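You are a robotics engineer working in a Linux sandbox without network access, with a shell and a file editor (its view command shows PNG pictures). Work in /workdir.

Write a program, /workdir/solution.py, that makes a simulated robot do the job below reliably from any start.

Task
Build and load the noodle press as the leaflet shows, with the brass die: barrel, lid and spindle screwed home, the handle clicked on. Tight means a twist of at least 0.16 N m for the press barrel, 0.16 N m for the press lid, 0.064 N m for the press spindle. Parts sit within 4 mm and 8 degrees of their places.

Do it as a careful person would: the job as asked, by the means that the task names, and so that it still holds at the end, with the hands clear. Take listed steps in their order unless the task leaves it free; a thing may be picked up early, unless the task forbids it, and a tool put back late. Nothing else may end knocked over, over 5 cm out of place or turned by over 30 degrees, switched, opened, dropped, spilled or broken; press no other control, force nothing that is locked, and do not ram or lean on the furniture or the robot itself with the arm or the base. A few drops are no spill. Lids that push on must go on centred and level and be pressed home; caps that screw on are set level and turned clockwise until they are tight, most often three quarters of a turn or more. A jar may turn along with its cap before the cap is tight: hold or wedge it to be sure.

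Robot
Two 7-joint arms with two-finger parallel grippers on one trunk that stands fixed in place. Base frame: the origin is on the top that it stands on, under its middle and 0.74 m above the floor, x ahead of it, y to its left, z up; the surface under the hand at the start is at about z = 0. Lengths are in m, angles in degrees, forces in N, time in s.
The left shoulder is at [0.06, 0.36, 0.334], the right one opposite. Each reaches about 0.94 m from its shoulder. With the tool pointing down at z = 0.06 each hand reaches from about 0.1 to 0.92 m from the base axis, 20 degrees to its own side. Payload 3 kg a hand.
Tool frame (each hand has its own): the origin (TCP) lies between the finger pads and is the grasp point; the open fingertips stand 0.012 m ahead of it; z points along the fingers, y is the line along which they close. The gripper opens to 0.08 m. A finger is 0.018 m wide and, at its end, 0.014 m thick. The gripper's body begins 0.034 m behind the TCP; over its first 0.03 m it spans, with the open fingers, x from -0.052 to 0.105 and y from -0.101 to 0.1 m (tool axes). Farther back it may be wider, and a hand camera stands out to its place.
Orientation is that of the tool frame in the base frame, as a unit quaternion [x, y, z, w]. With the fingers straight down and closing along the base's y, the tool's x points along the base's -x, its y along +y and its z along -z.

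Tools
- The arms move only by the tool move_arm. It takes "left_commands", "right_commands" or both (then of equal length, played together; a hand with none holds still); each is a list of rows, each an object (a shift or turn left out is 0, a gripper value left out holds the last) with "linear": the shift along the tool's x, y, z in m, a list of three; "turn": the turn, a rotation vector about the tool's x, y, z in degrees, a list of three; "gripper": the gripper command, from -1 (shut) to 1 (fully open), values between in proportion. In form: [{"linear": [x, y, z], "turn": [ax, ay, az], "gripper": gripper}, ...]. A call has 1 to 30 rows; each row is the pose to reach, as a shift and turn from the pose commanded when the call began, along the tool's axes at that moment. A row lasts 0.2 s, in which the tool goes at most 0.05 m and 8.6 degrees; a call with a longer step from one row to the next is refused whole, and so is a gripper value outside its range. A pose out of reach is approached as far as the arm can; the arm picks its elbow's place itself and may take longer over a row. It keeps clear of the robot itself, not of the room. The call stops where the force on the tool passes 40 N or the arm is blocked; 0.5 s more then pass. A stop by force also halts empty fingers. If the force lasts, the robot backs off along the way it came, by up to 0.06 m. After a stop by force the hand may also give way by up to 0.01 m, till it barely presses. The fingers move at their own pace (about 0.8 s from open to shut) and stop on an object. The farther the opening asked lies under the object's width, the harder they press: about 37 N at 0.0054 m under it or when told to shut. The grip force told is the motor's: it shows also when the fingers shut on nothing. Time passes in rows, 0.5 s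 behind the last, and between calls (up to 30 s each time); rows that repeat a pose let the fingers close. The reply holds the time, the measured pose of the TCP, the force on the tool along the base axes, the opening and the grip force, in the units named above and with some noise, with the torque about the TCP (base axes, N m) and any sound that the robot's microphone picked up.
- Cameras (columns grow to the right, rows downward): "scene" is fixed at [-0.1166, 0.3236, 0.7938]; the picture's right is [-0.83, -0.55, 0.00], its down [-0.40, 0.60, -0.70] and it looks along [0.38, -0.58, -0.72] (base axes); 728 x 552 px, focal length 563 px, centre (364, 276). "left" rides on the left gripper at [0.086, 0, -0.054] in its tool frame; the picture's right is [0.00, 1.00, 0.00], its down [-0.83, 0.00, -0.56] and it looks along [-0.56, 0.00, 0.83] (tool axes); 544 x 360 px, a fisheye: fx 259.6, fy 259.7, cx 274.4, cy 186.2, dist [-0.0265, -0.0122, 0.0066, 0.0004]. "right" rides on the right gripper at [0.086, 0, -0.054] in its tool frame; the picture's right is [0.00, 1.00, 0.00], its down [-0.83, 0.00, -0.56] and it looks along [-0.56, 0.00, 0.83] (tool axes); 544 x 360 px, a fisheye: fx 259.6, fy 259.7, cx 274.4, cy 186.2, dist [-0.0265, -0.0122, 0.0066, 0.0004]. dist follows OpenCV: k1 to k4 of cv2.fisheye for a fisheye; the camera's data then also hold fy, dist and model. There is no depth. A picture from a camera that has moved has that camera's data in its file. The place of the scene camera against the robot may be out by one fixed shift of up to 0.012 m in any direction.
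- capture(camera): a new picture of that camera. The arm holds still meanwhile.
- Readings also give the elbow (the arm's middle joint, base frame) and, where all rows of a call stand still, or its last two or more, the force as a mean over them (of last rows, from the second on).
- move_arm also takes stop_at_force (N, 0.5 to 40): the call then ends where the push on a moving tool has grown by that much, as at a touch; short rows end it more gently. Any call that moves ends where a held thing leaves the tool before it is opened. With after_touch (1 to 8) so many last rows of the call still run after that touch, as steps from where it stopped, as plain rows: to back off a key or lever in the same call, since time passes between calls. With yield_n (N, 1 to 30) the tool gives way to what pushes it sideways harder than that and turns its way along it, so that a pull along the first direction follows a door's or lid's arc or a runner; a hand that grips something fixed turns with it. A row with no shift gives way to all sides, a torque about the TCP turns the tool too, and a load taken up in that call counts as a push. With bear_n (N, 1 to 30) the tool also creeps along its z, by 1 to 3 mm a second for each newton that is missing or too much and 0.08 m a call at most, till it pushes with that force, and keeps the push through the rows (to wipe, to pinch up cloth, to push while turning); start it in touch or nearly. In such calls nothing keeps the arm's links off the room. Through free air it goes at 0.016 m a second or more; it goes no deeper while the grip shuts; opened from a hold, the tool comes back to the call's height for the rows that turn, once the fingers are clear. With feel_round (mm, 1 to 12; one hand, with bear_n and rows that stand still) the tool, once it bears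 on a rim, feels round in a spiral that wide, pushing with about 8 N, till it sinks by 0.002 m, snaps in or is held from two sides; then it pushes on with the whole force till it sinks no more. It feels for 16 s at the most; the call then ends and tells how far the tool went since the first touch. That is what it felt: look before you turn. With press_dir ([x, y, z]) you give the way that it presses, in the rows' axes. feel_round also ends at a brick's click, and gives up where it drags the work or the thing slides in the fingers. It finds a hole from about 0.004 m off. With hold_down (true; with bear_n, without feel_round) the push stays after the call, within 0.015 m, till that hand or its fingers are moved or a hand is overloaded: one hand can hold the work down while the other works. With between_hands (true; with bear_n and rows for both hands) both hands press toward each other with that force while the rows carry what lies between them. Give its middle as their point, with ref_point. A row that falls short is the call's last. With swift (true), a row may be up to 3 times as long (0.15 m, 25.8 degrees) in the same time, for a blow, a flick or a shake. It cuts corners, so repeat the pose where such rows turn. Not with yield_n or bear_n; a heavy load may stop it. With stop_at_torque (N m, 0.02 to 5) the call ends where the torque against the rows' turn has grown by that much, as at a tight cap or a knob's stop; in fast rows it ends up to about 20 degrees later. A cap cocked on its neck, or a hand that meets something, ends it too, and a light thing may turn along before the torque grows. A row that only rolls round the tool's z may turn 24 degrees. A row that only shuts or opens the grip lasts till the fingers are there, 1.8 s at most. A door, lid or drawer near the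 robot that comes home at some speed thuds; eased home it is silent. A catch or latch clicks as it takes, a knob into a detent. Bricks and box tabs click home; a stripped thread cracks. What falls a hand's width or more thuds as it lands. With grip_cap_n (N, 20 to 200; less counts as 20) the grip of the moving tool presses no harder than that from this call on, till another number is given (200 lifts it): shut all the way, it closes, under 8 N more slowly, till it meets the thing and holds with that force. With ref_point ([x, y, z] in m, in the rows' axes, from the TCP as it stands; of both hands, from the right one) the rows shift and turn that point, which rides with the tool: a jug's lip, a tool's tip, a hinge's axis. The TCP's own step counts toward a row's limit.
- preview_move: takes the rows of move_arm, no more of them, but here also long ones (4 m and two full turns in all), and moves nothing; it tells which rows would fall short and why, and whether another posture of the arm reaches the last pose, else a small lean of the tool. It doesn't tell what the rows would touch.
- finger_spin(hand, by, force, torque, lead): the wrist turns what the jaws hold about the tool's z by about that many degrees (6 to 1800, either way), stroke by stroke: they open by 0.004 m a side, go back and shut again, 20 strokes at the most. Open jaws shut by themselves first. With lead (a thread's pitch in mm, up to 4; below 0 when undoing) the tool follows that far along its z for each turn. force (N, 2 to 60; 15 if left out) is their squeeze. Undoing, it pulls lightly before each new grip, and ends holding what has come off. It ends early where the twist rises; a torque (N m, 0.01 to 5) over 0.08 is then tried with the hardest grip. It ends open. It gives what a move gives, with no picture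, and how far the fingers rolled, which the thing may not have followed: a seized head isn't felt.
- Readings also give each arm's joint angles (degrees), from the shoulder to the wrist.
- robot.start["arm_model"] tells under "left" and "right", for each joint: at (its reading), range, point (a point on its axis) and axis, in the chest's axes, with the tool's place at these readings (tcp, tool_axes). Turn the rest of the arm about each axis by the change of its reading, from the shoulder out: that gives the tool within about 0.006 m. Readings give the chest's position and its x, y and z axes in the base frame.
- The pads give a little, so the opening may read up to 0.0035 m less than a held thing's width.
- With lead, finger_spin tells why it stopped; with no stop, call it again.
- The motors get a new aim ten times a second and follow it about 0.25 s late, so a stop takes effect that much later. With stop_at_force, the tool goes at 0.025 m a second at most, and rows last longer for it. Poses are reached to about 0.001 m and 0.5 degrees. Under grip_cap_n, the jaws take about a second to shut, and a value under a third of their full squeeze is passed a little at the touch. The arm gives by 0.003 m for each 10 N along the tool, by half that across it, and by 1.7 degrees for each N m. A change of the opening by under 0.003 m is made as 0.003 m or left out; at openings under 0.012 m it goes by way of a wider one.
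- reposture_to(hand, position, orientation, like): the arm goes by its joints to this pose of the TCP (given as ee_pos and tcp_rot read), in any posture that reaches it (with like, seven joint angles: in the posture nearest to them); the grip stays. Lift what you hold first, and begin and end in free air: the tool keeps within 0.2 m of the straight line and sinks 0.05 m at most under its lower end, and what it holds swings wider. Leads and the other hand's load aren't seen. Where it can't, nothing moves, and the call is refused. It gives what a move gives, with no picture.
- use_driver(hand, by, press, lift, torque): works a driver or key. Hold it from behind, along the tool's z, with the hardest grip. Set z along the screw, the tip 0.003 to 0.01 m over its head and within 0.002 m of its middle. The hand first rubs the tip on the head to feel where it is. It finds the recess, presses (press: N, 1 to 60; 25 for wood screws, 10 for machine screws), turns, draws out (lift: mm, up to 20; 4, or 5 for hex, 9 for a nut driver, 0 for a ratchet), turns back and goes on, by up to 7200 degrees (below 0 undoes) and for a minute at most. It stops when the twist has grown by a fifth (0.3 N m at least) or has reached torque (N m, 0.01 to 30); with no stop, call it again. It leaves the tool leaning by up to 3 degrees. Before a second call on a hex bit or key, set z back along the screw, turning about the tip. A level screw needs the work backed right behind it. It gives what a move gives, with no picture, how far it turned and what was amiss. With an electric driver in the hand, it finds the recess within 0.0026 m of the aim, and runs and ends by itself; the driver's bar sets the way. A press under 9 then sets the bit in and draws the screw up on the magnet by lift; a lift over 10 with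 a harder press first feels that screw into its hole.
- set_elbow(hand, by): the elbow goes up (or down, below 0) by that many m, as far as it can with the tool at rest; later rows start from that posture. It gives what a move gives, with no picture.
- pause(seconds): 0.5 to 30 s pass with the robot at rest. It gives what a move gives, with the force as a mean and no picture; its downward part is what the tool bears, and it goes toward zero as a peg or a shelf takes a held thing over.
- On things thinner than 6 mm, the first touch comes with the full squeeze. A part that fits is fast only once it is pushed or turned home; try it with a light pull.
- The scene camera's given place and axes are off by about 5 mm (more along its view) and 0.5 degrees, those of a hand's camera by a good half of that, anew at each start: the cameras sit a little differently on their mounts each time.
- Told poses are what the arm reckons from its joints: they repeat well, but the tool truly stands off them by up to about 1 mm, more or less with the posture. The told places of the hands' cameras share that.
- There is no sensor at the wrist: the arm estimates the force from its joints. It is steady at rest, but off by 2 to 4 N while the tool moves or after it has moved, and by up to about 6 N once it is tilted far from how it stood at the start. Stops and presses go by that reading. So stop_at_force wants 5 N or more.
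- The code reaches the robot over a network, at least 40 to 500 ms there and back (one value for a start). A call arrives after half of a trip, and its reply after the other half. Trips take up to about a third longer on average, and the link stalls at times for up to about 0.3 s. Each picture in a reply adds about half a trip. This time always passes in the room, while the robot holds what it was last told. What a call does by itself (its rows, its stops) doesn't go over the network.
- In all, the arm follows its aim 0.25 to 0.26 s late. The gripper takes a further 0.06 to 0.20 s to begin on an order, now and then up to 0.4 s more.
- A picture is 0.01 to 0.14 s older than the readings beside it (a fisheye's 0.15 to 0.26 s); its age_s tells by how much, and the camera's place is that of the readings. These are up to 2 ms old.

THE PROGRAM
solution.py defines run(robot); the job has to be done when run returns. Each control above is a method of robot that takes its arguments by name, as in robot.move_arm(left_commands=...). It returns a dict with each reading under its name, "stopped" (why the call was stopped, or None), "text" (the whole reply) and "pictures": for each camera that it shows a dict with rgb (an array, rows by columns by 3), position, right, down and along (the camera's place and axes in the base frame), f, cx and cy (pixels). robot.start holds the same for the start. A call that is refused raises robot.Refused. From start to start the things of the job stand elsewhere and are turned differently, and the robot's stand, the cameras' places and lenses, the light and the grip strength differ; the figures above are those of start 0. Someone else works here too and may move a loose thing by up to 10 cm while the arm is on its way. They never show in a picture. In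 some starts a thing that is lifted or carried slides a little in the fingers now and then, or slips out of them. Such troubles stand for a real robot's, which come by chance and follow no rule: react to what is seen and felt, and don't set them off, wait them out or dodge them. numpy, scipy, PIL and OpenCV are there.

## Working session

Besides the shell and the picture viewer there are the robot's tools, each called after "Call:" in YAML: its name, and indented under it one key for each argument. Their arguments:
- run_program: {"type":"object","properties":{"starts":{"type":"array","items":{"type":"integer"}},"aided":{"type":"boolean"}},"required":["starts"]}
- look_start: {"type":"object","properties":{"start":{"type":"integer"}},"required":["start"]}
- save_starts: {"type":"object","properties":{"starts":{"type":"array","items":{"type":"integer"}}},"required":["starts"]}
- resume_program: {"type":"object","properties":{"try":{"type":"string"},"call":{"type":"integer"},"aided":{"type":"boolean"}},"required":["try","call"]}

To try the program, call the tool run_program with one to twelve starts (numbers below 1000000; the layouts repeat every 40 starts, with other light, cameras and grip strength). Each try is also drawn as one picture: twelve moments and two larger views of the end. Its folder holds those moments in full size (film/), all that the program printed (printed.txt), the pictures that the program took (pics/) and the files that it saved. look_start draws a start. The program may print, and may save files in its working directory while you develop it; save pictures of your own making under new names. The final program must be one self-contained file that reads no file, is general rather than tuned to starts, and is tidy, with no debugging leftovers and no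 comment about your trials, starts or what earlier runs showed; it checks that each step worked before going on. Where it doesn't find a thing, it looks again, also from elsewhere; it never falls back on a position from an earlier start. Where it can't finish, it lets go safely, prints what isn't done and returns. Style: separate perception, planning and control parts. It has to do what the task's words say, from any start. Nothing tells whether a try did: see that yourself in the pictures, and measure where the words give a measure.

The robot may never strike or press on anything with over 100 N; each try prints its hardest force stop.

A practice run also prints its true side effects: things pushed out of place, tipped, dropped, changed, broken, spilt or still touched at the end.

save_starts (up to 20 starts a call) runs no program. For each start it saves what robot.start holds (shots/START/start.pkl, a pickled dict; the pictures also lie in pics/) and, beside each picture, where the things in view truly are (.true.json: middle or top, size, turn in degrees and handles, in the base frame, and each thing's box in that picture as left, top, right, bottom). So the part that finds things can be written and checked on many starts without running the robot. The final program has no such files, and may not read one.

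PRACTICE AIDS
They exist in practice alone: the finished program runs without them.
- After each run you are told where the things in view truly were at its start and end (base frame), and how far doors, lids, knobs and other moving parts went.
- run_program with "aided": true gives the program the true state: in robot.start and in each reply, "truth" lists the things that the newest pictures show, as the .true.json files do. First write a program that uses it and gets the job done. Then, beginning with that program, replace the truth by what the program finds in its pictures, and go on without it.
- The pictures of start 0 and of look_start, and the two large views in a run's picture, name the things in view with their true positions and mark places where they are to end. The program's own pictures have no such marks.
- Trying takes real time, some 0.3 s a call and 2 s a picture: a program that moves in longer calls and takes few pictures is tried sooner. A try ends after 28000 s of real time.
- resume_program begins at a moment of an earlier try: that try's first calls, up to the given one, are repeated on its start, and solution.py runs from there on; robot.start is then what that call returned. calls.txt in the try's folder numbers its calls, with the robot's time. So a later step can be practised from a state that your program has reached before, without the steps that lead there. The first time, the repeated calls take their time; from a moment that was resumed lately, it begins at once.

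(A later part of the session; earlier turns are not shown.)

```bash
cd /workdir; cat src/c_plan.py
```

```text
# =============================================================================================
# Planning
# =============================================================================================

class Kinematics:
    """One arm's forward and inverse kinematics, for stacks of poses, from the robot's model."""

    def __init__(self, start, name):
        model, chest = start["arm_model"][name], np.array(start["chest position"])
        self.side = 1 if name == "left" else -1
        self.at, self.limits = np.array(model["at"]), np.array(model["range"])
        self.points = np.array(model["point"]) + chest
        self.axes = unit(np.array(model["axis"]))
        self.tool = frame(np.array(model["tcp"]) + chest,
                          Rotation.from_matrix(np.array(model["tool_axes"]).T).as_matrix())
        self.shoulder = self.points[0]

    def chain(self, joints):
        """The tool's poses, and a point on and the direction of every joint's axis."""
        pose = np.tile(np.eye(4), (len(joints), 1, 1))
        points, axes = [], []
        for angle, point, axis in zip((joints - self.at).T, self.points, self.axes):
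            points.append(pose[:, :3, :3] @ point + pose[:, :3, 3])
            axes.append(pose[:, :3, :3] @ axis)
            step = np.tile(np.eye(4), (len(joints), 1, 1))
            step[:, :3, :3] = turn(angle[:, None] * axis, 1.0)
            step[:, :3, 3] = point - step[:, :3, :3] @ point
            pose = pose @ step
        return pose @ self.tool, np.stack(points, 1), np.stack(axes, 1)

    def solve(self, targets):
        """Joint angles with the elbow up, and how far (degrees) they keep from their limits.

        The margin is below zero where a target is out of reach.
        """
        bearing = heading(targets[:, :3, 3] - self.shoulder)
        yaw = heading(np.cross(targets[:, :3, 1], UP))
        joints = np.tile([0.0, 10.0, 0.0, 125.0, 0.0, 45.0, 0.0], (len(targets), 1))
        joints[:, 0] = -self.side * bearing
        middle = self.limits[6].mean()
        joints[:, 6] = middle + wrap(self.side * (yaw - bearing) - middle)
        for _ in range(22):
            tool, points, axes = self.chain(joints)
            twist = targets[:, :3, :3] @ np.swapaxes(tool[:, :3, :3], 1, 2)
            error = np.hstack([targets[:, :3, 3] - tool[:, :3, 3],
                               0.2 * Rotation.from_matrix(twist).as_rotvec()])
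            levers = np.cross(axes, tool[:, None, :3, 3] - points)
            jacobian = np.concatenate([levers, 0.2 * axes], axis=2)
            drift = np.zeros_like(joints)
            drift[:, 2] = -0.5 * np.radians(joints[:, 2])
            gram = np.swapaxes(jacobian, 1, 2) @ jacobian + 1e-5 * np.eye(6)
            wanted = error - np.einsum("nji,nj->ni", jacobian, drift)
            step = drift + (jacobian @ np.linalg.solve(gram, wanted[..., None]))[..., 0]
            joints = np.clip(joints + np.clip(np.degrees(step), -20, 20), *self.limits.T)
        margin = np.minimum(joints - self.limits[:, 0], self.limits[:, 1] - joints)
        margin[:, 3] = np.minimum(3 * margin[:, 3], joints[:, 3] - 40)
        return joints, np.where(np.linalg.norm(error, axis=1) < 1e-3, margin.min(axis=1), -1.0)

    def links(self, joints):
        """Points along the upper arm, the forearm and the wrist."""
        tool, points, _ = self.chain(joints)
        wrist = tool[:, :3, 3] - 0.207 * tool[:, :3, 2]
        shoulder, elbow, forearm_end = points[:, 0], points[:, 3], points[:, 5]
        along = [shoulder + t * (elbow - shoulder) for t in (0, 0.33, 0.67, 1)]
        along += [elbow + t * (forearm_end - elbow) for t in (0.25, 0.5, 0.75, 1)]
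        return np.stack(along + [wrist], 1)


HAND_BODY = np.vstack([
    box_points((-0.018, 0.018), np.linspace(-0.1, 0.1, 15), (-0.034,)),
    box_points((-0.023, 0.023), np.linspace(-0.102, 0.102, 9), (-0.06, -0.11)),
    box_points((0.0,), (-0.102, 0.102), (-0.034, -0.06, -0.085, -0.14)),
    box_points((-0.053, -0.035), (-0.018, 0, 0.018), (-0.043, -0.063, -0.083)),
    box_points((0.075,), (-0.017, 0, 0.017), (-0.058, -0.08)),
    box_points((0.094,), (-0.017, 0, 0.017), (-0.047, -0.083)),
    box_points((0.109,), (-0.017, 0, 0.017), (-0.068,)),
    box_points((0.04, 0.058), (-0.008, 0.008), (-0.075,)),
    drum(0.046, -0.19, -0.11).surface(rings=3, around=10),
])
LINK_RADIUS = 0.065
CAMERA_PLACE, CAMERA_SIGHT = np.array([0.086, 0, -0.054]), np.array([-0.56, 0, 0.83])


def finger_points(opening):
    """Points on the outside of both fingers, in the tool's frame."""
    finger = np.vstack([box_points((-0.009, 0, 0.009), (0.0, 0.014), (FINGERTIP, 0.0)),
                        box_points((-0.011, 0.011), (0.021, 0.027), (-0.014, -0.024))])
    finger[:, 1] += opening / 2
    return np.vstack([finger, finger * (1, -1, 1)])


def hand_points(opening):
    return np.vstack([HAND_BODY, finger_points(opening)])


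def clearance_from(cones, points):
    """For each group of points (the last but one axis), the room to the nearest cone."""
    room = np.full(points.shape[:-2], 0.2)
    low, high = points.reshape(-1, 3).min(axis=0), points.reshape(-1, 3).max(axis=0)
    for cone in cones:
        reach = max(cone.start_radius, cone.end_radius) + 0.1
        ends = np.array([cone.start, cone.end])
        if np.all(ends.max(axis=0) + reach > low) and np.all(ends.min(axis=0) - reach < high):
            room = np.minimum(room, cone.clearance(points).min(axis=-1))
    return room


class Scene:
    """What is known of the table: the robot's own feet, the things of the job, and clutter."""

    def __init__(self, shoulders):
        self.fixed = [drum(0.048, 0, 0.04), drum(0.034, 0.04, 0.9),
                      Cone((-0.1, 0, 0.095), (0.072, 0, 0.095), 0.034, 0.034),
                      *(drum(0.105, 0, 0.44, at=shoulder[:2]) for shoulder in shoulders)]
        self.things = {}
        self.press = ["stand"]
        self.clutter = None

    def cones(self, names):
        return [cone for name in names if name in self.things
                for cone in cones_of(name, self.things[name])]

    def clearance(self, points, without=()):
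        """For each group of points, the room to the nearest obstacle other than the table."""
        cones = self.fixed + self.cones(name for name in self.things if name not in without)
        if self.clutter is None:
            unknown = points[..., 2] - Clutter.TALLEST
        else:
            unknown = self.clutter.clearance(points)
        return np.minimum(clearance_from(cones, points), unknown.min(axis=-1))


@dataclass(frozen=True)
class Part:
    """How a part is held and where it goes.  The last heights are those of its underside."""
    width: float        # between the fingers
    bare: float         # the length of its lower end that the fingers leave free
    middles: tuple      # where along its axis it may be taken when it lies on its side
    wobble: float       # the tilt from which it still settles upright on the table
    rim: float          # where it would catch on the rim of what takes it
    seat: float         # where the hand lets go of it
    home: float         # where it ends
    pitch: float = 0.0  # of its thread, in millimetres
    torque: float = 0.0


PARTS = {
    "die": Part(0.044, 0.006, (0.007,), 35, 0.072, 0.067, 0.067),
    "barrel": Part(0.051, 0.063, (0.074, 0.058, 0.042), 8, 0.072, 0.068, 0.062, 3, 0.4),
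    "dough": Part(0.040, 0.046, (0.042, 0.030), 4, 0.154, 0.110, 0.081),
    "piston": Part(0.044, 0.015, (0.013,), 25, 0.154, 0.141, 0.141),
    "lid": Part(0.058, 0.008, (0.015,), 25, 0.154, 0.149, 0.143, 3, 0.4),
    "spindle": Part(0.020, 0.068, (0.079,), 0, 0.180, 0.179, 0.167, 4, 0.2),
    "handle": Part(0.026, 0.004, (), 42, 0.267, 0.254, 0.253),
}
HANDLE_YAW = 90.0
STARTING_TURN = 150


@dataclass
class Grasp:
    arm: object
    name: str
    tool: np.ndarray
    in_hand: np.ndarray
    opening: float
    cost: float

    @property
    def style(self):
        """What all grasps share that hold a part in the same way but for a turn about its axis."""
        axis, place = self.in_hand[:3, 2], self.in_hand[:3, 3]
        return (self.arm.name, self.name, *np.rint(20 * axis), *np.rint(500 * place))


@dataclass
class Transfer:
    """One grasp and where it takes the part: onto the press, or to another pose on the table."""
    grasp: Grasp
    goal: np.ndarray
    to_press: bool


class Planner:
    """Chooses arms, grasps, viewpoints and routes that keep clear of everything in the scene."""

    LEAST_ROOM = 0.003
    LEAST_MARGIN = 4.0
    HOVER = 0.06

    def __init__(self, scene, arms):
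        self.scene, self.arms = scene, arms

    def room(self, arm, tools, joints, points, without=()):
        """At each pose: the room around these points of the hand and around the arm, and the
        height of the lowest of them."""
        points, links = apply(tools, points), arm.kinematics.links(joints)[:, 5:]
        return (np.minimum(self.scene.clearance(points, without),
                           self.scene.clearance(links, without) - LINK_RADIUS + 0.02),
                np.minimum(points[..., 2].min(axis=1), links[..., 2].min(axis=1) - LINK_RADIUS))

    def rate(self, arm, tools, points, without=(), hover=HOVER):
        """The cost of working at each pose and of coming down to it; infinite where unfit."""
        costs = np.full(len(tools), np.inf)
        placed = apply(tools, points)
        fit = np.flatnonzero((placed[..., 2].min(axis=1) > 0.0015)
                             & (self.scene.clearance(placed, without) > self.LEAST_ROOM))
        if len(fit):
            stages = np.concatenate([tools[fit], shifted(tools[fit], hover * UP)])
            joints, margin = arm.kinematics.solve(stages)
            room, lowest = self.room(arm, stages, joints, points, without)
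            margin, room, lowest = (values.reshape(2, -1).min(axis=0)
                                    for values in (margin, room, lowest))
            lean = np.arccos(np.clip(-tools[fit, 2, 2], -1, 1))
            cost = (0.012 / np.clip(room, 1e-4, 0.03) + 12 / np.clip(margin, 0.01, 30)
                    + np.abs(joints[:len(fit), 6] + 45) / 600 + lean * (1 + lean))
            good = (room > self.LEAST_ROOM) & (margin > self.LEAST_MARGIN) & (lowest > 0.0015)
            costs[fit[good]] = cost[good]
        return costs

    def viewpoint(self, arm, target, reach, yaw, lean=0.0, spread=180):
        """The fit pose nearest to this yaw and lean whose camera sees `target` from `reach` away."""
        choices = np.array([(swing, tip) for swing in range(-spread, spread + 1, 15)
                            for tip in (0, -15, 15, -30, 30)])
        tools = np.array([frame(target, hand_axes(yaw + swing, lean + tip))
                          @ frame(-CAMERA_PLACE - reach * CAMERA_SIGHT) for swing, tip in choices])
        costs = self.rate(arm, tools, hand_points(arm.gap), hover=0.01)
        costs += np.abs(choices) @ (1 / 60, 1 / 12)
        return tools[np.argmin(costs)] if np.isfinite(costs.min()) else None

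    def grasp_poses(self, name, pose, step):
        """Tool poses that take a part, at every `step` degrees of the hand's yaw and lean."""
        part, axis = PARTS[name], pose[:3, 2]
        leans = np.arange(-60, 61, step)
        if name == "handle" and axis[2] < 0.7:
            return [frame(apply(pose, (along, 0, 0.0125)),
                          turn(pose[:3, 0], roll) @ hand_axes(heading(pose[:3, 0]) + flip, lean))
                    for along in (0.03, -0.03) for flip in (0, 180) for roll in (0, 10, -10)
                    for lean in (0, 20, -20)]
        if abs(axis[2]) < 0.7:
            return [frame(apply(pose, along * UP), hand_axes(heading(axis) + flip, lean))
                    for along in part.middles for flip in (0, 180) for lean in leans]
        yaws = {"handle": (0, 180), "spindle": range(0, 360, 60)}.get(name, np.arange(0, 360, step))
        poses = []
        for lean in leans[np.abs(leans) <= 45]:
            dip = apply(frame(axes=hand_axes(0, lean)), finger_points(0))[:, 2].min()
            along = part.bare - dip if axis[2] > 0 else min(0.014, KINDS[name].height / 2)
            poses += [frame(apply(pose, along * UP), hand_axes(heading(pose[:3, 0]) + yaw, lean))
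                      for yaw in yaws]
        return poses

    def grasps(self, name, pose, step=15, spares=(0.018, 0.010)):
        """The fit grasps on a part at `pose`: the best of each style, the best first."""
        found = []
        for spare in spares:
            opening = min(PARTS[name].width + spare, 0.08)
            tools = np.array(self.grasp_poses(name, pose, step))
            lowest = apply(tools, finger_points(opening))[..., 2].min(axis=1)
            tools[:, 2, 3] += np.maximum(0.0025 - lowest, 0)
            tools = tools[clearance_from(cones_of(name, pose), apply(tools, HAND_BODY)) > 0.001]
            for arm in self.arms:
                costs = self.rate(arm, tools, hand_points(opening), (name,)) + 0.012 / spare
                found += [Grasp(arm, name, tool, np.linalg.inv(tool) @ pose, opening, cost)
                          for tool, cost in zip(tools, costs) if np.isfinite(cost)]
        styles = {}
        for grasp in sorted(found, key=lambda grasp: grasp.cost):
            styles.setdefault(grasp.style, grasp)
        return list(styles.values())

    def seat(self, grasp):
        """The best pose on the press for a part that is held this way, and its cost."""
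        name, part, yaws = grasp.name, PARTS[grasp.name], np.arange(0, 360, 15)
        poses = np.array([frame((*grasp.arm.press[:2], part.seat), turn(UP, yaw)) for yaw in yaws])
        tools = poses @ np.linalg.inv(grasp.in_hand)
        costs = self.rate(grasp.arm, tools, hand_points(part.width + 0.012), [*self.scene.press, name],
                          hover=part.rim - part.seat + 0.03)
        press = self.scene.cones(self.scene.press)
        costs[clearance_from(press, apply(tools, finger_points(part.width))) < 0.0002] = np.inf
        costs[clearance_from(press, apply(tools, HAND_BODY)) < 0.005] = np.inf
        if name == "spindle":
            costs = np.max([np.roll(costs, ahead) for ahead in range(STARTING_TURN // 15 + 2)], 0)
        if name == "handle":
            costs += np.abs(wrap(yaws - HANDLE_YAW, 180)) / 30
        return poses[np.argmin(costs)], costs.min()

    def from_above(self, name, yaws, arms):
        """An arm and an upright tool pose for it that takes a part where it sits on the press."""
        height = self.scene.things[name][2, 3] + PARTS[name].bare + FINGERTIP
        choices = []
        for rank, arm in enumerate(arms):
            tools = np.array([frame((*arm.press[:2], height), hand_axes(yaw)) for yaw in yaws])
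            costs = self.rate(arm, tools, hand_points(0.08), self.scene.press, hover=0.05)
            costs += 0.5 * rank + np.array([angle_between(tool, arm.aim) for tool in tools]) / 400
            choices.append((costs.min(), rank, arm, tools[np.argmin(costs)]))
        cost, _, arm, tool = min(choices)
        if not np.isfinite(cost):
            raise Trouble(f"neither hand gets at the {name} on the press")
        return arm, tool

    def straight_to_press(self, grasps):
        """The best transfer with one of these grasps that ends on the press, or None."""
        best, least = None, np.inf
        for grasp in grasps:
            if grasp.cost + 0.8 < least:
                goal, cost = self.seat(grasp)
                if grasp.cost + cost < least:
                    best, least = Transfer(grasp, goal, True), grasp.cost + cost
        return best

    def spots(self, name, near, count=8):
        """Places on the bare table with much room around them, the best first."""
        places = box_points(np.arange(0.16, 0.56, 0.02), np.arange(-0.5, 0.51, 0.02), (0.008,))
        places = places[self.scene.clutter.bare(places)]
        room = self.scene.clearance(places[:, None], (name,))
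        merit = np.where(room > 0.045, np.minimum(room, 0.13), -np.inf)
        merit -= 0.04 * np.linalg.norm(places - near, axis=1)
        chosen = []
        while len(chosen) < count and np.isfinite(merit.max()):
            chosen.append(places[np.argmax(merit)])
            merit[np.linalg.norm(places - chosen[-1], axis=1) < 0.09] = -np.inf
        return chosen

    def attitudes(self, grasp):
        """Ways to tip the held part and let go, each as: how many quarter turns from upright it
        then rests, its axes when let go, its axes at rest, and a cost."""
        name, pose = grasp.name, grasp.tool @ grasp.in_hand
        pivot = pose[:3, 0] if name == "handle" else grasp.tool[:3, 1]
        now = np.degrees(np.arctan2(np.cross(UP, pose[:3, 2]) @ pivot, pose[2, 2]))
        for rest in KINDS[name].rests:
            wobble = PARTS[name].wobble if rest == 0 or name == "handle" else 6
            for angle in {wrap(rest), wrap(-rest)}:
                swing = wrap(angle - now)
                if abs(swing) < 100 and rest < abs(now) + 20:
                    for short in np.unique(np.linspace(0, wobble * (abs(swing) > 45), 4)):
                        yield (round(rest / 90), turn(pivot, swing - np.sign(swing) * short)
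                               @ pose[:3, :3], turn(pivot, swing) @ pose[:3, :3], short / 15)

    def lay_downs(self, grasp, spots):
        """Fit ways to set the held part on these spots, each as: its quarter turns from upright,
        a cost, its pose when let go, and its pose at rest."""
        name, yaws, ways = grasp.name, range(0, 360, 30), []
        points = np.vstack([hand_points(grasp.opening), apply(grasp.in_hand, surface_of(name))])
        for quarters, held, settled, penalty in self.attitudes(grasp):
            poses = np.array([on_table(name, turn(UP, yaw) @ held, spot)
                              for spot in spots for yaw in yaws])
            tools = poses @ np.linalg.inv(grasp.in_hand)
            drop = max(0.003 - apply(tools[0], hand_points(grasp.opening))[:, 2].min(), 0)
            if drop > 0.0006 * PARTS[name].wobble:
                continue
            costs = self.rate(grasp.arm, shifted(tools, (drop + 0.002) * UP), points, (name,))
            for index, row in enumerate(costs.reshape(len(spots), -1)):
                pose = shifted(poses[index * len(yaws) + np.argmin(row)], drop * UP)
                rest = on_table(name, pose[:3, :3] @ held.T @ settled, spots[index])
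                ways.append((quarters, row.min() + penalty + 100 * drop + 0.1 * index, pose, rest))
        return sorted((way for way in ways if np.isfinite(way[1])), key=lambda way: way[:2])

    def transfer(self, name):
        """The next move that brings a part on toward the press."""
        pose = self.scene.things[name]
        spots = self.spots(name, pose[:3, 3])
        for options in ({}, {"step": 5, "spares": (0.007,)}):
            grasps = self.grasps(name, pose, **options)
            direct = self.straight_to_press(grasps)
            if direct:
                return direct
            ways = [(quarters, grasp.cost + cost, Transfer(grasp, goal, False), rest)
                    for grasp in grasps[:16]
                    for quarters, cost, goal, rest in self.lay_downs(grasp, spots)[:6]]
            for quarters, _, transfer, rest in sorted(ways, key=lambda way: way[:2])[:12]:
                if 0 < quarters < round(tilt_of(pose) / 90) or self.straight_to_press(
                        self.grasps(name, rest, spares=(0.018,))):
                    return transfer
        raise Trouble(f"the {name} can't be taken where it lies")

    def route(self, arm, goal, points, without=()):
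        """Up, across and down to `goal`, as low as is safe: the postures that begin and end the
        way across."""
        best = None
        for height in (0.0, 0.08, 0.12, 0.16, 0.20, 0.25, 0.30, 0.35, 0.42):
            above = np.array([shifted(pose, max(height - pose[2, 3], 0) * UP)
                              for pose in (arm.aim, goal)])
            (first, last), margin = arm.kinematics.solve(above)
            if margin[1] < 1:
                continue
            if margin[0] < 0 or np.abs(first - arm.joints)[[4, 6]].max() > 150:
                first = arm.joints
            joints = first + np.linspace(0, 1, 24)[:, None] * (last - first)
            room = np.minimum(*self.room(arm, arm.kinematics.chain(joints)[0], joints, points, without))
            wanted = min(0.03, room[0] - 0.002, room[-1] - 0.002)
            score = min(room.min() - wanted, 0) + min(room.min() - 0.02, 0)
            if best is None or score > best[0] + 1e-4:
                best = (score, room.min(), first, last)
            if score == 0:
                break
        if best is None or best[1] < self.LEAST_ROOM:
            raise Trouble(f"there is no free way for the {arm.name} arm")
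        return best[2:]
```

```bash
cd /workdir; cat src/d_control.py
```

```text
# =============================================================================================
# Control
# =============================================================================================

class Link:
    """The robot, with its latest readings."""

    def __init__(self, robot):
        self.robot = robot
        self.readings = dict(robot.start)

    def call(self, tool, **arguments):
        try:
            reply = getattr(self.robot, tool)(**arguments)
        except self.robot.Refused as refusal:
            raise Trouble(f"{tool} was refused: {refusal}") from None
        if "left_ee_pos" in reply:
            self.readings = reply
        return reply


def eased(steps):
    """Fractions of a way that takes `steps` full steps, with shorter ones at both ends."""
    count = int(np.ceil(steps)) + 2
    speeds = np.minimum(1.0, (np.minimum(np.arange(count), np.arange(count)[::-1]) + 1) / 3)
    return np.cumsum(speeds) / speeds.sum()


def straight_path(start, goal, step=0.04, turn_step=7.5):
    swing = Rotation.from_matrix(start[:3, :3].T @ goal[:3, :3]).as_rotvec(degrees=True)
    steps = max(distance(start, goal) / step, np.linalg.norm(swing) / turn_step)
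    return [frame((1 - t) * start[:3, 3] + t * goal[:3, 3], start[:3, :3] @ turn(swing, t))
            for t in eased(steps)]


class Arm:
    """One arm with its hand and camera.  Keeps track of the pose that it was last told to hold."""

    ROWS_PER_CALL = 30
    PARKED = np.array([0.0, -30.0, -90.0, 110.0, -30.0, 70.0, -45.0])
    SOFT_SQUEEZE = 3.5
    SOFT_STIFFNESS = 1200.0

    def __init__(self, link, name):
        self.link, self.name = link, name
        self.kinematics = Kinematics(link.robot.start, name)
        self.side = self.kinematics.side
        self.eye = Eye()
        self.press = None   # where this arm's own readings put the press
        self.grasp = None
        self.aim = self.pose
        self.parked = False

    def reading(self, key):
        return self.link.readings[f"{self.name}_{key}"]

    @property
    def pose(self):
        return frame(self.reading("ee_pos"), Rotation.from_quat(self.reading("tcp_rot")).as_matrix())

    @property
    def joints(self):
        return np.array(self.reading("joint angles"))

    @property
    def gap(self):
        return self.reading("finger_gap")

    @property
    def holding(self):
        return self.gap > 0.008 and self.reading("finger_force") > 0.7

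    def rows(self, poses):
        steps = np.linalg.inv(self.aim) @ np.asarray(poses)
        turns = Rotation.from_matrix(steps[:, :3, :3]).as_rotvec(degrees=True)
        return [{"linear": step[:3, 3].tolist(), "turn": rotation.tolist()}
                for step, rotation in zip(steps, turns)]

    def send(self, rows, **options):
        return self.link.call("move_arm", **{f"{self.name}_commands": rows}, **options)

    def reaches(self, poses):
        """Whether the robot itself expects to get along these poses."""
        picks = np.unique(np.linspace(0, len(poses) - 1, self.ROWS_PER_CALL).round().astype(int))
        rows = self.rows(np.asarray(poses)[picks])
        return "fall short" not in self.link.call(
            "preview_move", **{f"{self.name}_commands": rows})["text"]

    def follow(self, poses, **options):
        """Go along the poses, one a row.  Returns why the arm stopped early, or None."""
        while len(poses):
            batch, poses = poses[:self.ROWS_PER_CALL], poses[self.ROWS_PER_CALL:]
            stopped = self.send(self.rows(batch), **options)["stopped"]
            self.aim = np.array(batch[-1])
            if distance(self.aim, self.pose) > 0.012:
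                stopped = stopped or "the arm fell short"
            if stopped:
                self.aim = self.pose
            if self.grasp and not self.holding:
                raise Trouble(f"the {self.grasp.name} slipped out of the fingers")
            if stopped and "left the tool" in stopped:
                nearest = np.argmin([distance(pose, self.aim) + angle_between(pose, self.aim) / 200
                                     for pose in batch])
                poses = [*batch[nearest:], *poses]
            elif stopped:
                return stopped
        return None

    def move(self, goal, step=0.04, **options):
        """Go straight through free air, and come to rest."""
        stopped = self.follow([*straight_path(self.aim, goal, step), goal], **options)
        if stopped:
            raise Trouble(f"the {self.name} arm did not get through: {stopped}")

    def move_exactly(self, goal):
        for _ in range(3):
            self.move(goal, 0.02)
            if distance(goal, self.pose) < 0.0007 and angle_between(goal, self.pose) < 0.7:
                return
            self.aim = self.pose

    def rise(self, height):
        self.move(shifted(self.aim, height * UP), 0.02)

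    def feel(self, height, force, step=0.001):
        """Go up or down to this height, unless the force grows first.  Returns whether it did."""
        start, way = self.aim, height - self.aim[2, 3]
        shares = np.linspace(0, 1, int(abs(way) / step) + 2)[1:]
        stopped = self.follow([shifted(start, share * way * UP) for share in (*shares, 1)],
                              stop_at_force=force)
        if stopped and "row's line" in stopped:
            self.aim = shifted(start, (self.pose[2, 3] - start[2, 3]) * UP)
        return bool(stopped)

    def reposture(self, joints):
        goal = self.kinematics.chain(joints[None])[0][0]
        self.link.call("reposture_to", hand=self.name, position=goal[:3, 3].tolist(),
                       orientation=Rotation.from_matrix(goal[:3, :3]).as_quat().tolist(),
                       like=joints.tolist())
        self.aim = self.pose

    def cross(self, first, last):
        """Swing from one posture to another, gently at both ends."""
        tools = self.kinematics.chain(first + np.linspace(0, 1, 12)[:, None] * (last - first))[0]
        steps = 11 * max(max(distance(a, b) / 0.045, angle_between(a, b) / 7.5)
                         for a, b in zip(tools, tools[1:]))
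        poses = self.kinematics.chain(first + eased(steps)[:, None] * (last - first))[0]
        poses = [*straight_path(self.aim, tools[0])[:-1], *poses]
        if self.reaches(poses):
            stopped = self.follow(poses)
            if stopped and "fell short" not in stopped:
                raise Trouble(f"the {self.name} arm did not get through: {stopped}")
        elif distance(self.aim, tools[0]) > 0.005:
            self.move(tools[0])
        if np.abs(self.joints - last).max() > 20 or distance(self.pose, poses[-1]) > 0.01:
            self.reposture(last)

    def open_to(self, opening):
        self.grasp = None
        self.send([{"gripper": float(np.clip(opening / 0.04 - 1, -1, 1))}])

    def grip(self, width):
        self.open_to(0.0)
        return self.holding and abs(self.gap - width) < 0.0045

    def grip_softly(self, width):
        """Close by steps on something that dents, until it is held with a few newtons."""
        opening = width + 0.002
        for _ in range(7):
            if abs(self.gap - opening) < 0.003:
                self.open_to(opening + 0.006)
            self.open_to(opening)
            self.link.call("pause", seconds=0.5)
            squeeze = self.reading("finger_force")
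            if squeeze > 0.6 * self.SOFT_SQUEEZE or self.gap < width - 0.009:
                break
            opening = self.gap - (self.SOFT_SQUEEZE - squeeze) / self.SOFT_STIFFNESS - 0.0003
        return self.holding

    def orbit(self, point, degrees, force):
        """Turn clockwise about the vertical through a point, pushing down all the while."""
        down = -self.aim[2, :3]
        rows = [{"turn": (angle * down).tolist()} for angle in np.linspace(0, degrees, 30)[1:]]
        self.send(rows, ref_point=apply(np.linalg.inv(self.aim), point).tolist(),
                  bear_n=force, press_dir=down.tolist())
        self.aim = self.pose

    def spin(self, degrees, pitch, torque):
        """Screw what is between the fingers.  Returns how far they rolled, and if it went tight."""
        self.grasp = None
        reply = self.link.call("finger_spin", hand=self.name, by=degrees, force=20, lead=pitch,
                               torque=torque)
        self.aim = self.pose
        return reply["fingers rolled"], "torque asked for" in (reply["stopped"] or "")

    def view(self):
        picture = self.link.call("capture", camera=self.name)["pictures"][self.name]
        return View(picture, self.eye, self.pose, self.gap)


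class Mover:
    """Takes one hand at a time along planned routes, with the other arm folded out of the way."""

    def __init__(self, planner, arms):
        self.planner, self.arms = planner, arms

    @staticmethod
    def home(arm):
        return frame((0.42, 0.44 * arm.side, 0.36), hand_axes(0))

    def travel(self, arm, goal):
        for other in self.arms:
            if other is not arm:
                self.park(other)
        if arm.parked:
            arm.reposture(arm.kinematics.solve(self.home(arm)[None])[0][0])
            arm.parked = False
        self.drive(arm, goal)

    def drive(self, arm, goal):
        points, without = hand_points(arm.gap), ()
        if arm.grasp:
            without = (arm.grasp.name,)
            points = np.vstack([points, apply(arm.grasp.in_hand, surface_of(arm.grasp.name))])
        if distance(arm.aim, goal) > 0.015 or angle_between(arm.aim, goal) > 10:
            arm.cross(*self.planner.route(arm, goal, points, without))
        arm.move(goal)

    def park(self, arm):
        if not arm.parked:
            self.drive(arm, self.home(arm))
            arm.reposture(arm.PARKED)
            arm.parked = True
```

```bash
cd /workdir; cat src/e_job.py; cat dev/trace.py dev/mk.sh
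```

```text
# =============================================================================================
# The job
# =============================================================================================

class Lookout:
    """Takes the cameras where they are needed, and keeps the scene up to date."""

    SURE = {"stand": 0.06, "saucer": 0.15, "block": 0.07, "die": 0.28, "barrel": 0.06, "dough": 0.1,
            "piston": 0.1, "lid": 0.07, "spindle": 0.06, "handle": 0.04}

    def __init__(self, scene, planner, mover):
        self.scene, self.planner, self.mover = scene, planner, mover
        self.finder = Finder(scene)

    def view_from(self, arm, pose):
        self.mover.travel(arm, pose)
        return arm.view()

    def accept(self, name, sighting):
        if sighting.score > self.SURE[name]:
            self.scene.things[name] = sighting.pose
        return sighting.score > self.SURE[name]

    def sweep(self, ahead=0.35, swing=0):
        """Views of the whole table, half of them by each hand."""
        views = []
        for arm in sorted(self.mover.arms, key=lambda arm: arm.parked):
            own = [self.view_from(arm, frame((ahead, arm.side * y, 0.36),
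                                             hand_axes((swing - 90) * arm.side, -21)))
                   for y in (-0.04, 0.14, 0.32, 0.5)]
            arm.eye.wood = wood_tone(own)
            views += own
        return views

    def survey(self):
        """Find everything on the table, and learn how each camera sits on its hand."""
        views = []
        for ahead, swing in ((0.35, 0), (0.45, 40), (0.38, -40)):
            views += self.sweep(ahead, swing)
            chart = Chart(views)
            if all([self.accept(name, self.finder.find(name, chart))
                    for name in KINDS if name not in self.scene.things]):
                break
        if "stand" not in self.scene.things:
            raise Trouble("the stand is not to be seen")
        self.scene.clutter = Clutter(chart, self.scene.fixed + self.scene.cones(KINDS))
        for arm in sorted(self.mover.arms, key=lambda arm: arm.parked):
            self.calibrate(arm)
        for name, pose in list(self.scene.things.items()):
            if name != "stand":
                self.accept(name, self.finder.settle(name, pose, views))

    def calibrate(self, arm):
        neck, views = apply(self.scene.things["stand"], 0.06 * UP), []
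        for swing, reach in ((-90, 0.155), (0, 0.155), (0, 0.22), (90, 0.155), (45, 0.29)):
            pose = self.planner.viewpoint(arm, neck, reach, swing - 90 * arm.side)
            if pose is not None:
                views.append(self.view_from(arm, pose))
        stand, support = calibrate(arm.eye, self.scene.things["stand"], views)
        if support < 0.35:
            raise Trouble(f"the {arm.name} camera can't make out the stand")
        self.scene.things["stand"], arm.press = stand, stand[:3, 3]

    def views_of(self, place, reach, swings, lean=-20):
        """Views of a place from several sides, by the hand that is already out if it can."""
        for arm in sorted(self.mover.arms, key=lambda arm: arm.parked):
            poses = [self.planner.viewpoint(arm, place, reach, swing - 60 * arm.side, lean, 45)
                     for swing in swings]
            if all(pose is not None for pose in poses):
                return [self.view_from(arm, pose) for pose in poses]
        return []

    def search(self, name, near=None):
        """Find a part that is not where it was thought to be, first nearby and then everywhere."""
        names = [*CARRIERS.get(name, ())[:1], name]
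        views = [] if near is None else self.views_of((*near[:2], 0.0), 0.33, (-50, 50))
        for sweep in (None, (0.35, 0), (0.45, 40)):
            if sweep:
                views += self.sweep(*sweep)
            if views:
                chart = Chart(views) if sweep else Chart(views, near, (0.2, 0.2))
                if [self.accept(each, self.finder.find(each, chart)) for each in names][-1]:
                    return
        raise Trouble(f"the {name} is not to be seen")

    def confirm(self, arm, name):
        """Look closely at a part on the table.  Returns whether it is about where it was."""
        view, pose = arm.view(), self.scene.things[name]
        if name == "spindle" and pose[2, 2] > 0.9:
            block = self.scene.things["block"]
            if self.accept("block", self.finder.settle("block", block, [view])):
                pose = shifted(pose, self.scene.things["block"][:3, 3] - block[:3, 3])
        return self.accept(name, self.finder.settle(name, pose, [view]))


class Job:
    """Builds the press, part by part, and checks every step."""

    ATTEMPTS = 6
    OFFSETS = [np.zeros(3)] + [radius * level(angle) for radius in (0.002, 0.004)
                               for angle in (0, 180, 60, 240, 120, 300)]

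    def __init__(self, robot):
        self.link = Link(robot)
        self.arms = [Arm(self.link, name) for name in ("left", "right")]
        self.scene = Scene([arm.kinematics.shoulder for arm in self.arms])
        self.planner = Planner(self.scene, self.arms)
        self.mover = Mover(self.planner, self.arms)
        self.lookout = Lookout(self.scene, self.planner, self.mover)
        self.finder = self.lookout.finder
        self.done = []

    def run(self):
        try:
            for arm in self.arms:
                arm.open_to(0.08)
                arm.rise(max(0.36 - arm.aim[2, 3], 0))
            self.lookout.survey()
            for name in PARTS:
                self.fit(name)
                self.done.append(name)
        except Trouble as trouble:
            print(f"Stopped, as {trouble}.")
        self.withdraw()
        missing = [name for name in PARTS if name not in self.done]
        print(f"Not fitted: {', '.join(missing)}." if missing else "The press is built and loaded.")

    def withdraw(self):
        for arm in self.arms:
            try:
                self.let_go(arm)
                self.mover.park(arm)
            except Trouble as trouble:
                print(f"The {arm.name} arm stays where it is, as {trouble}.")

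    def fit(self, name):
        for _ in range(self.ATTEMPTS):
            try:
                if name not in self.scene.press:
                    self.bring(name)
                self.secure(name)
                return
            except Trouble as trouble:
                print(f"Trying again, as {trouble}.")
                self.recover(name)
        raise Trouble(f"the {name} could not be fitted")

    def recover(self, name):
        """Free the hand, and find out where the part is now."""
        arm = min(self.arms, key=lambda arm: arm.parked)
        near = arm.pose[:3, 3]
        near = self.let_go(arm, near)
        if name not in self.scene.press:
            self.lookout.search(name, near)

    def let_go(self, arm, near=None):
        """Set down whatever the hand holds, and lift it clear.  Returns where the part is."""
        if arm.parked:
            return near
        if arm.grasp and arm.holding:
            grasp = arm.grasp
            grasp.tool = arm.aim
            ways = self.planner.lay_downs(grasp, self.planner.spots(grasp.name, arm.aim[:3, 3]))
            if ways:
                arm.rise(0.03)
                self.carry(arm, shifted(ways[0][2], 0.03 * UP))
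                self.lay_down(arm, ways[0][2])
                return ways[0][2][:3, 3]
        if arm.gap > 0.008:
            arm.open_to(min(arm.gap + 0.012, 0.08))
        arm.grasp = None
        arm.rise(np.clip(0.36 - arm.aim[2, 3], 0, 0.06))
        arm.open_to(0.08)
        return near

    def bring(self, name):
        """Take a part to its place on the press, by way of the table if it has to be regripped."""
        for _ in range(4):
            transfer = self.take(name)
            arm, goal = transfer.grasp.arm, transfer.goal
            if transfer.to_press:
                self.carry(arm, shifted(goal, (PARTS[name].rim + 0.02 - goal[2, 3]) * UP))
                self.set_in(arm, goal)
                return
            self.carry(arm, shifted(goal, 0.03 * UP))
            self.lay_down(arm, goal)
            self.lookout.search(name, goal[:3, 3])
        raise Trouble(f"the {name} could not be turned upright")

    def take(self, name):
        """Look closely at a part and pick it up.  Returns the transfer that this begins."""
        if name not in self.scene.things:
            self.lookout.search(name)
        for _ in range(4):
            transfer, before = self.planner.transfer(name), self.scene.things[name]
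            grasp, arm = transfer.grasp, transfer.grasp.arm
            self.mover.travel(arm, shifted(grasp.tool, Planner.HOVER * UP))
            if not self.lookout.confirm(arm, name):
                self.lookout.search(name, before[:3, 3])
                continue
            pose = self.scene.things[name]
            tool = pose @ np.linalg.inv(grasp.in_hand)
            if distance(tool, grasp.tool) < 0.005 and angle_between(tool, grasp.tool) < 6:
                grasp.tool = tool
                self.close_on(grasp, pose)
                arm.rise(0.04)
                return transfer
        raise Trouble(f"the {name} keeps turning up elsewhere")

    def close_on(self, grasp, pose):
        arm, name = grasp.arm, grasp.name
        arm.open_to(grasp.opening)
        arm.move_exactly(shifted(grasp.tool, (Planner.HOVER - 0.01) * UP))
        if arm.feel(grasp.tool[2, 3], 15, step=0.005):
            raise Trouble(f"the hand met something on its way down to the {name}")
        arm.move_exactly(grasp.tool)
        if not (arm.grip_softly if name == "dough" else arm.grip)(PARTS[name].width):
            raise Trouble(f"the fingers did not get hold of the {name}")
        centred = shifted(pose, (arm.pose - grasp.tool)[:3, 3] @ grasp.tool[:3, 1] * grasp.tool[:3, 1])
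        sighting = self.finder.gripped(name, centred, arm.view())
        grasp.in_hand = np.linalg.inv(arm.pose) @ (sighting.pose if sighting.score > 0.25 else centred)
        arm.grasp = grasp

    def carry(self, arm, goal):
        """Take the held part to a pose, and see how it sits in the fingers there."""
        grasp = arm.grasp
        self.mover.travel(arm, goal @ np.linalg.inv(grasp.in_hand))
        expected = arm.pose @ grasp.in_hand
        sighting = self.finder.carried(grasp.name, expected, arm.view())

    def lay_down(self, arm, goal):
        grasp = arm.grasp
        tool = goal @ np.linalg.inv(grasp.in_hand)
        arm.move(shifted(tool, 0.008 * UP), 0.01)
        arm.feel(tool[2, 3] - (0 if grasp.name == "dough" else 0.001), 6)
        arm.open_to(grasp.opening)
        arm.rise(Planner.HOVER)

    def set_in(self, arm, goal):
        """Lower the held part into its place, feeling for it if it catches on the rim."""
        grasp, name, part = arm.grasp, arm.grasp.name, PARTS[arm.grasp.name]
        seated = goal @ np.linalg.inv(grasp.in_hand)
        beyond = -0.001 if name in ("dough", "piston") else 0.003
        for offset in self.OFFSETS:
            above = shifted(seated, offset + (part.rim - part.seat + 0.004) * UP)
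            arm.move_exactly(above)
            arm.feel(seated[2, 3] - beyond, 6)
            high = (arm.pose @ grasp.in_hand)[2, 3] - part.seat
            if self.start_thread(arm) if name == "spindle" else high < (part.rim - part.seat) / 2:
                self.scene.things[name] = shifted(goal, (part.home - part.seat) * UP * (name == "dough"))
                self.scene.press.append(name)
                arm.open_to(min(part.width + 0.012, 0.08))
                arm.rise(0.05)
                return
            arm.rise(above[2, 3] - arm.aim[2, 3])
        raise Trouble(f"the {name} does not go into its place")

    def start_thread(self, arm):
        """Turn the spindle by hand, and try with a light pull whether its thread has caught."""
        start = arm.aim
        axis = (arm.pose @ arm.grasp.in_hand)[:3, 3]
        arm.orbit(axis, STARTING_TURN, 5)
        low = arm.aim
        if arm.feel(low[2, 3] + 0.006, 6):
            arm.move(low)
            return True
        self.mover.travel(arm, shifted(start, 0.006 * UP))
        return False

    def secure(self, name):
        part = PARTS[name]
        if part.pitch:
            self.screw_home(name)
        elif name == "handle":
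            self.click_on()
        self.scene.things[name][2, 3] = part.home
        arm = min(self.arms, key=lambda arm: arm.parked)
        self.finder.on_press(name, frame((*arm.press[:2], part.home), self.scene.things[name][:3, :3]), arm.view())

    def reach_from_above(self, name, yaws):
        """Put a hand's open fingers around a part that sits on the press.  Returns the arm."""
        part = PARTS[name]
        arm, tool = self.planner.from_above(name, yaws, sorted(self.arms, key=lambda arm: arm.parked))
        self.mover.travel(arm, shifted(tool, 0.05 * UP))
        arm.open_to(min(part.width + 0.016, 0.08))
        if arm.feel(tool[2, 3], 15, step=0.005):
            raise Trouble(f"the hand met something on its way down to the {name}")
        arm.move_exactly(tool)
        return arm

    def screw_home(self, name):
        part = PARTS[name]
        arm = self.reach_from_above(name, np.arange(0, 360, 15))
        thread = 360 * 1000 * (part.seat - part.home) / part.pitch
        rolled = 0
        while rolled < 2 * thread:
            more, tight = arm.spin(int(1.25 * thread), part.pitch, part.torque)
            rolled += more
            if tight or more < 30:
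                break
        arm.rise(0.05)
        if not tight:
            raise Trouble(f"the {name} does not get tight")

    def click_on(self):
        part, pose = PARTS["handle"], self.scene.things["handle"]
        arm = self.reach_from_above("handle", heading(pose[:3, 0]) + np.array([0, 180]))
        if not arm.grip(part.width):
            raise Trouble("the fingers did not get hold of the handle")
        swing = wrap(HANDLE_YAW - heading(pose[:3, 0]), 180)
        arm.move(frame(arm.aim[:3, 3], turn(UP, swing) @ arm.aim[:3, :3]))
        pose[:3, :3] = turn(UP, HANDLE_YAW)
        start = arm.aim
        arm.feel(start[2, 3] - 0.014, 30)
        arm.move(start)
        fast = arm.feel(start[2, 3] + 0.005, 6)
        arm.move(start)
        arm.open_to(part.width + 0.016)
        arm.rise(0.05)
        if not fast:
            raise Trouble("the handle did not click on")


def run(robot):
    Job(robot).run()


# ---- development trace (not part of the final program) ----
import pickle, time, functools, traceback
_NAMES={'brass vermicelli die':'die','rice dough roll':'dough','press piston':'piston','press barrel':'barrel','press lid':'lid','press spindle':'spindle','press handle':'handle','dough saucer':'saucer','spindle block':'block'}
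_LOG=[]; _TRUE={}; _OUT=open('trace.txt','w'); _J={}
def _t(*a):
    print('%6.1f'%(_J['job'].link.readings['time_s'] if 'job' in _J else 0),*a,file=_OUT,flush=True)
def _r(v,k=1000,n=1): return np.round(np.asarray(v,float)*k,n).tolist()
def _err(name,pose):
    t=_TRUE.get(name)
    if t is None: return '(not in view)'
    return 'err %s tilt %.0f/%s'%(_r(middle_of(name,pose)-t['centre']),tilt_of(pose),t['tilt'])+(' yaw %.0f/%s'%(heading(pose[:3,0]),t['yaw']) if name in('handle','spindle') else '')
_call=Link.call
def _call2(self,tool,**kw):
    q0=self.readings.get(kw.get('hand','')+'_joint angles'); t0=self.readings['time_s']
    try: r=_call(self,tool,**kw)
    except Trouble as e:
        _t('   REFUSED',str(e)[:150],_r(q0 or [],1,0),_r(kw.get('like',[]),1,0),_r(kw.get('position',[]),1,2)); raise
    if tool=='capture':
        _TRUE.clear()
        for t in r.get('truth') or []:
            if t['name'] in _NAMES: _TRUE[_NAMES[t['name']]]=t
        a=next(a for a in _J['job'].arms if a.name==kw['camera']); p=dict(r['pictures'][a.name]); rgb=p.pop('rgb')
        st=[f.name for f in traceback.extract_stack() if f.name in('sweep','calibrate','search','confirm','close_on','carry','secure','inspect')]
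        _LOG.append(dict(tag=(st[-1] if st else '?')+' '+_J.get('name',''),arm=a.name,pic=p,png=cv2.imencode('.png',rgb)[1],truth=r.get('truth'),tool=a.pose,gap=a.gap,joints=a.joints,
                         mount=a.eye.mount.copy(),wood=a.eye.wood.copy(),press=a.press,things={k:v.copy() for k,v in _J['job'].scene.things.items()},mounted=list(_J['job'].scene.press),in_hand=a.grasp and a.grasp.in_hand.copy(),t=self.readings['time_s']))
    elif r.get('stopped') or r.get('heard') or tool=='finger_spin':
        _t('  ',tool,(r.get('stopped') or '')[:110],r.get('heard') or '',r.get('fingers rolled',''))
    elif tool=='reposture_to': _t('   reposture',kw['hand'],_r(kw['position'],1,2),'from',_r(q0,1,0),'to',_r(kw['like'],1,0),'got',_r(r[kw['hand']+'_joint angles'],1,0),'%.1fs'%(r['time_s']-t0)) if abs(kw['position'][1])<.9 and abs(q0[2]+90)+abs(q0[1]+30)>3 else None
    elif tool=='preview_move' and 'fall short' in r['text']: _t('   preview',r['text'][:330].replace('\n',' '))
    return r
Link.call=_call2
def _wrap(cls,fn,before=None,after=None):
    f=getattr(cls,fn)
    def g(self,*a,**k):
        if before: before(self,*a,**k)
        t0=time.process_time(); r=f(self,*a,**k); _J['cpu']=time.process_time()-t0
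        if after: after(self,r,*a,**k)
        return r
    setattr(cls,fn,g)
_wrap(Job,'fit',lambda s,n:(_J.update(name=n),_t('FIT',n)))
_wrap(Job,'recover',lambda s,n:_t('RECOVER',n,traceback.format_exc().strip().split('\n')[-1][-150:],_r(min(s.arms,key=lambda a:a.parked).pose[:3,3],1,3)))
_wrap(Lookout,'accept',None,lambda s,r,n,x:_t(' see',len(_LOG)-1,n,'%.2f'%x.score,r,_err(n,x.pose)) if 'name' in _J or not r else None)
_wrap(Lookout,'calibrate',None,lambda s,r,a:_t(' press',a.name,_r(a.press),_r(a.eye.mount[:3,3])))
_wrap(Planner,'transfer',None,lambda s,r,n:_t(' plan',n,r.grasp.arm.name,'press' if r.to_press else 'table %s tilt %.0f'%(_r(r.goal[:3,3],1,3),tilt_of(r.goal)),'lean %.0f->%.0f'%(180-tilt_of(r.grasp.tool),180-tilt_of(r.goal@np.linalg.inv(r.grasp.in_hand))),'open %.3f cost %.1f cpu %.1f'%(r.grasp.opening,r.grasp.cost,_J['cpu'])))
def _fit(tag):
    def f(s,r,n,pose,v):
        d=np.linalg.inv(v.tool)
        _t(' '+tag,len(_LOG)-1,'%.2f'%r.score,'moved',_r((d@r.pose-d@pose)[:3,3]),'%.1f deg'%angle_between(pose,r.pose),_err(n,r.pose),'gap %.4f'%v.gap,'(before %s)'%_err(n,pose) if tag=='carried' else '')
    return f
for _n in('gripped','carried','on_press'): _wrap(Finder,_n,None,_fit(_n))
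_wrap(Arm,'feel',None,lambda s,r,h,f,**k:_t('  feel',r,'to %.4f at'%h,_r(s.pose[:3,3]),'part z %.4f'%(s.pose@s.grasp.in_hand)[2,3] if s.grasp else '',_r(s.reading('force'),1)) if r or f<15 else None)
_wrap(Arm,'grip_softly',None,lambda s,r,w:_t('  soft',s.gap,s.reading('finger_force')))
_wrap(Arm,'orbit',None,lambda s,r,*a:_t('  orbit',_r((s.pose@s.grasp.in_hand)[:3,3]),_r(s.reading('force'),1)))
_wrap(Arm,'spin',None,lambda s,r,*a:_t('  spin',s.name,r,_r(s.pose[:3,3])))
def run(robot):
    _J['job']=Job(robot)
    try: _J['job'].run()
    finally:
        _t('END'); pickle.dump(_LOG,open('log.pkl','wb'))
#!/bin/sh
cd /workdir; cat src/*.py dev/trace.py $1 > solution.py; python3 -c "import solution"
```

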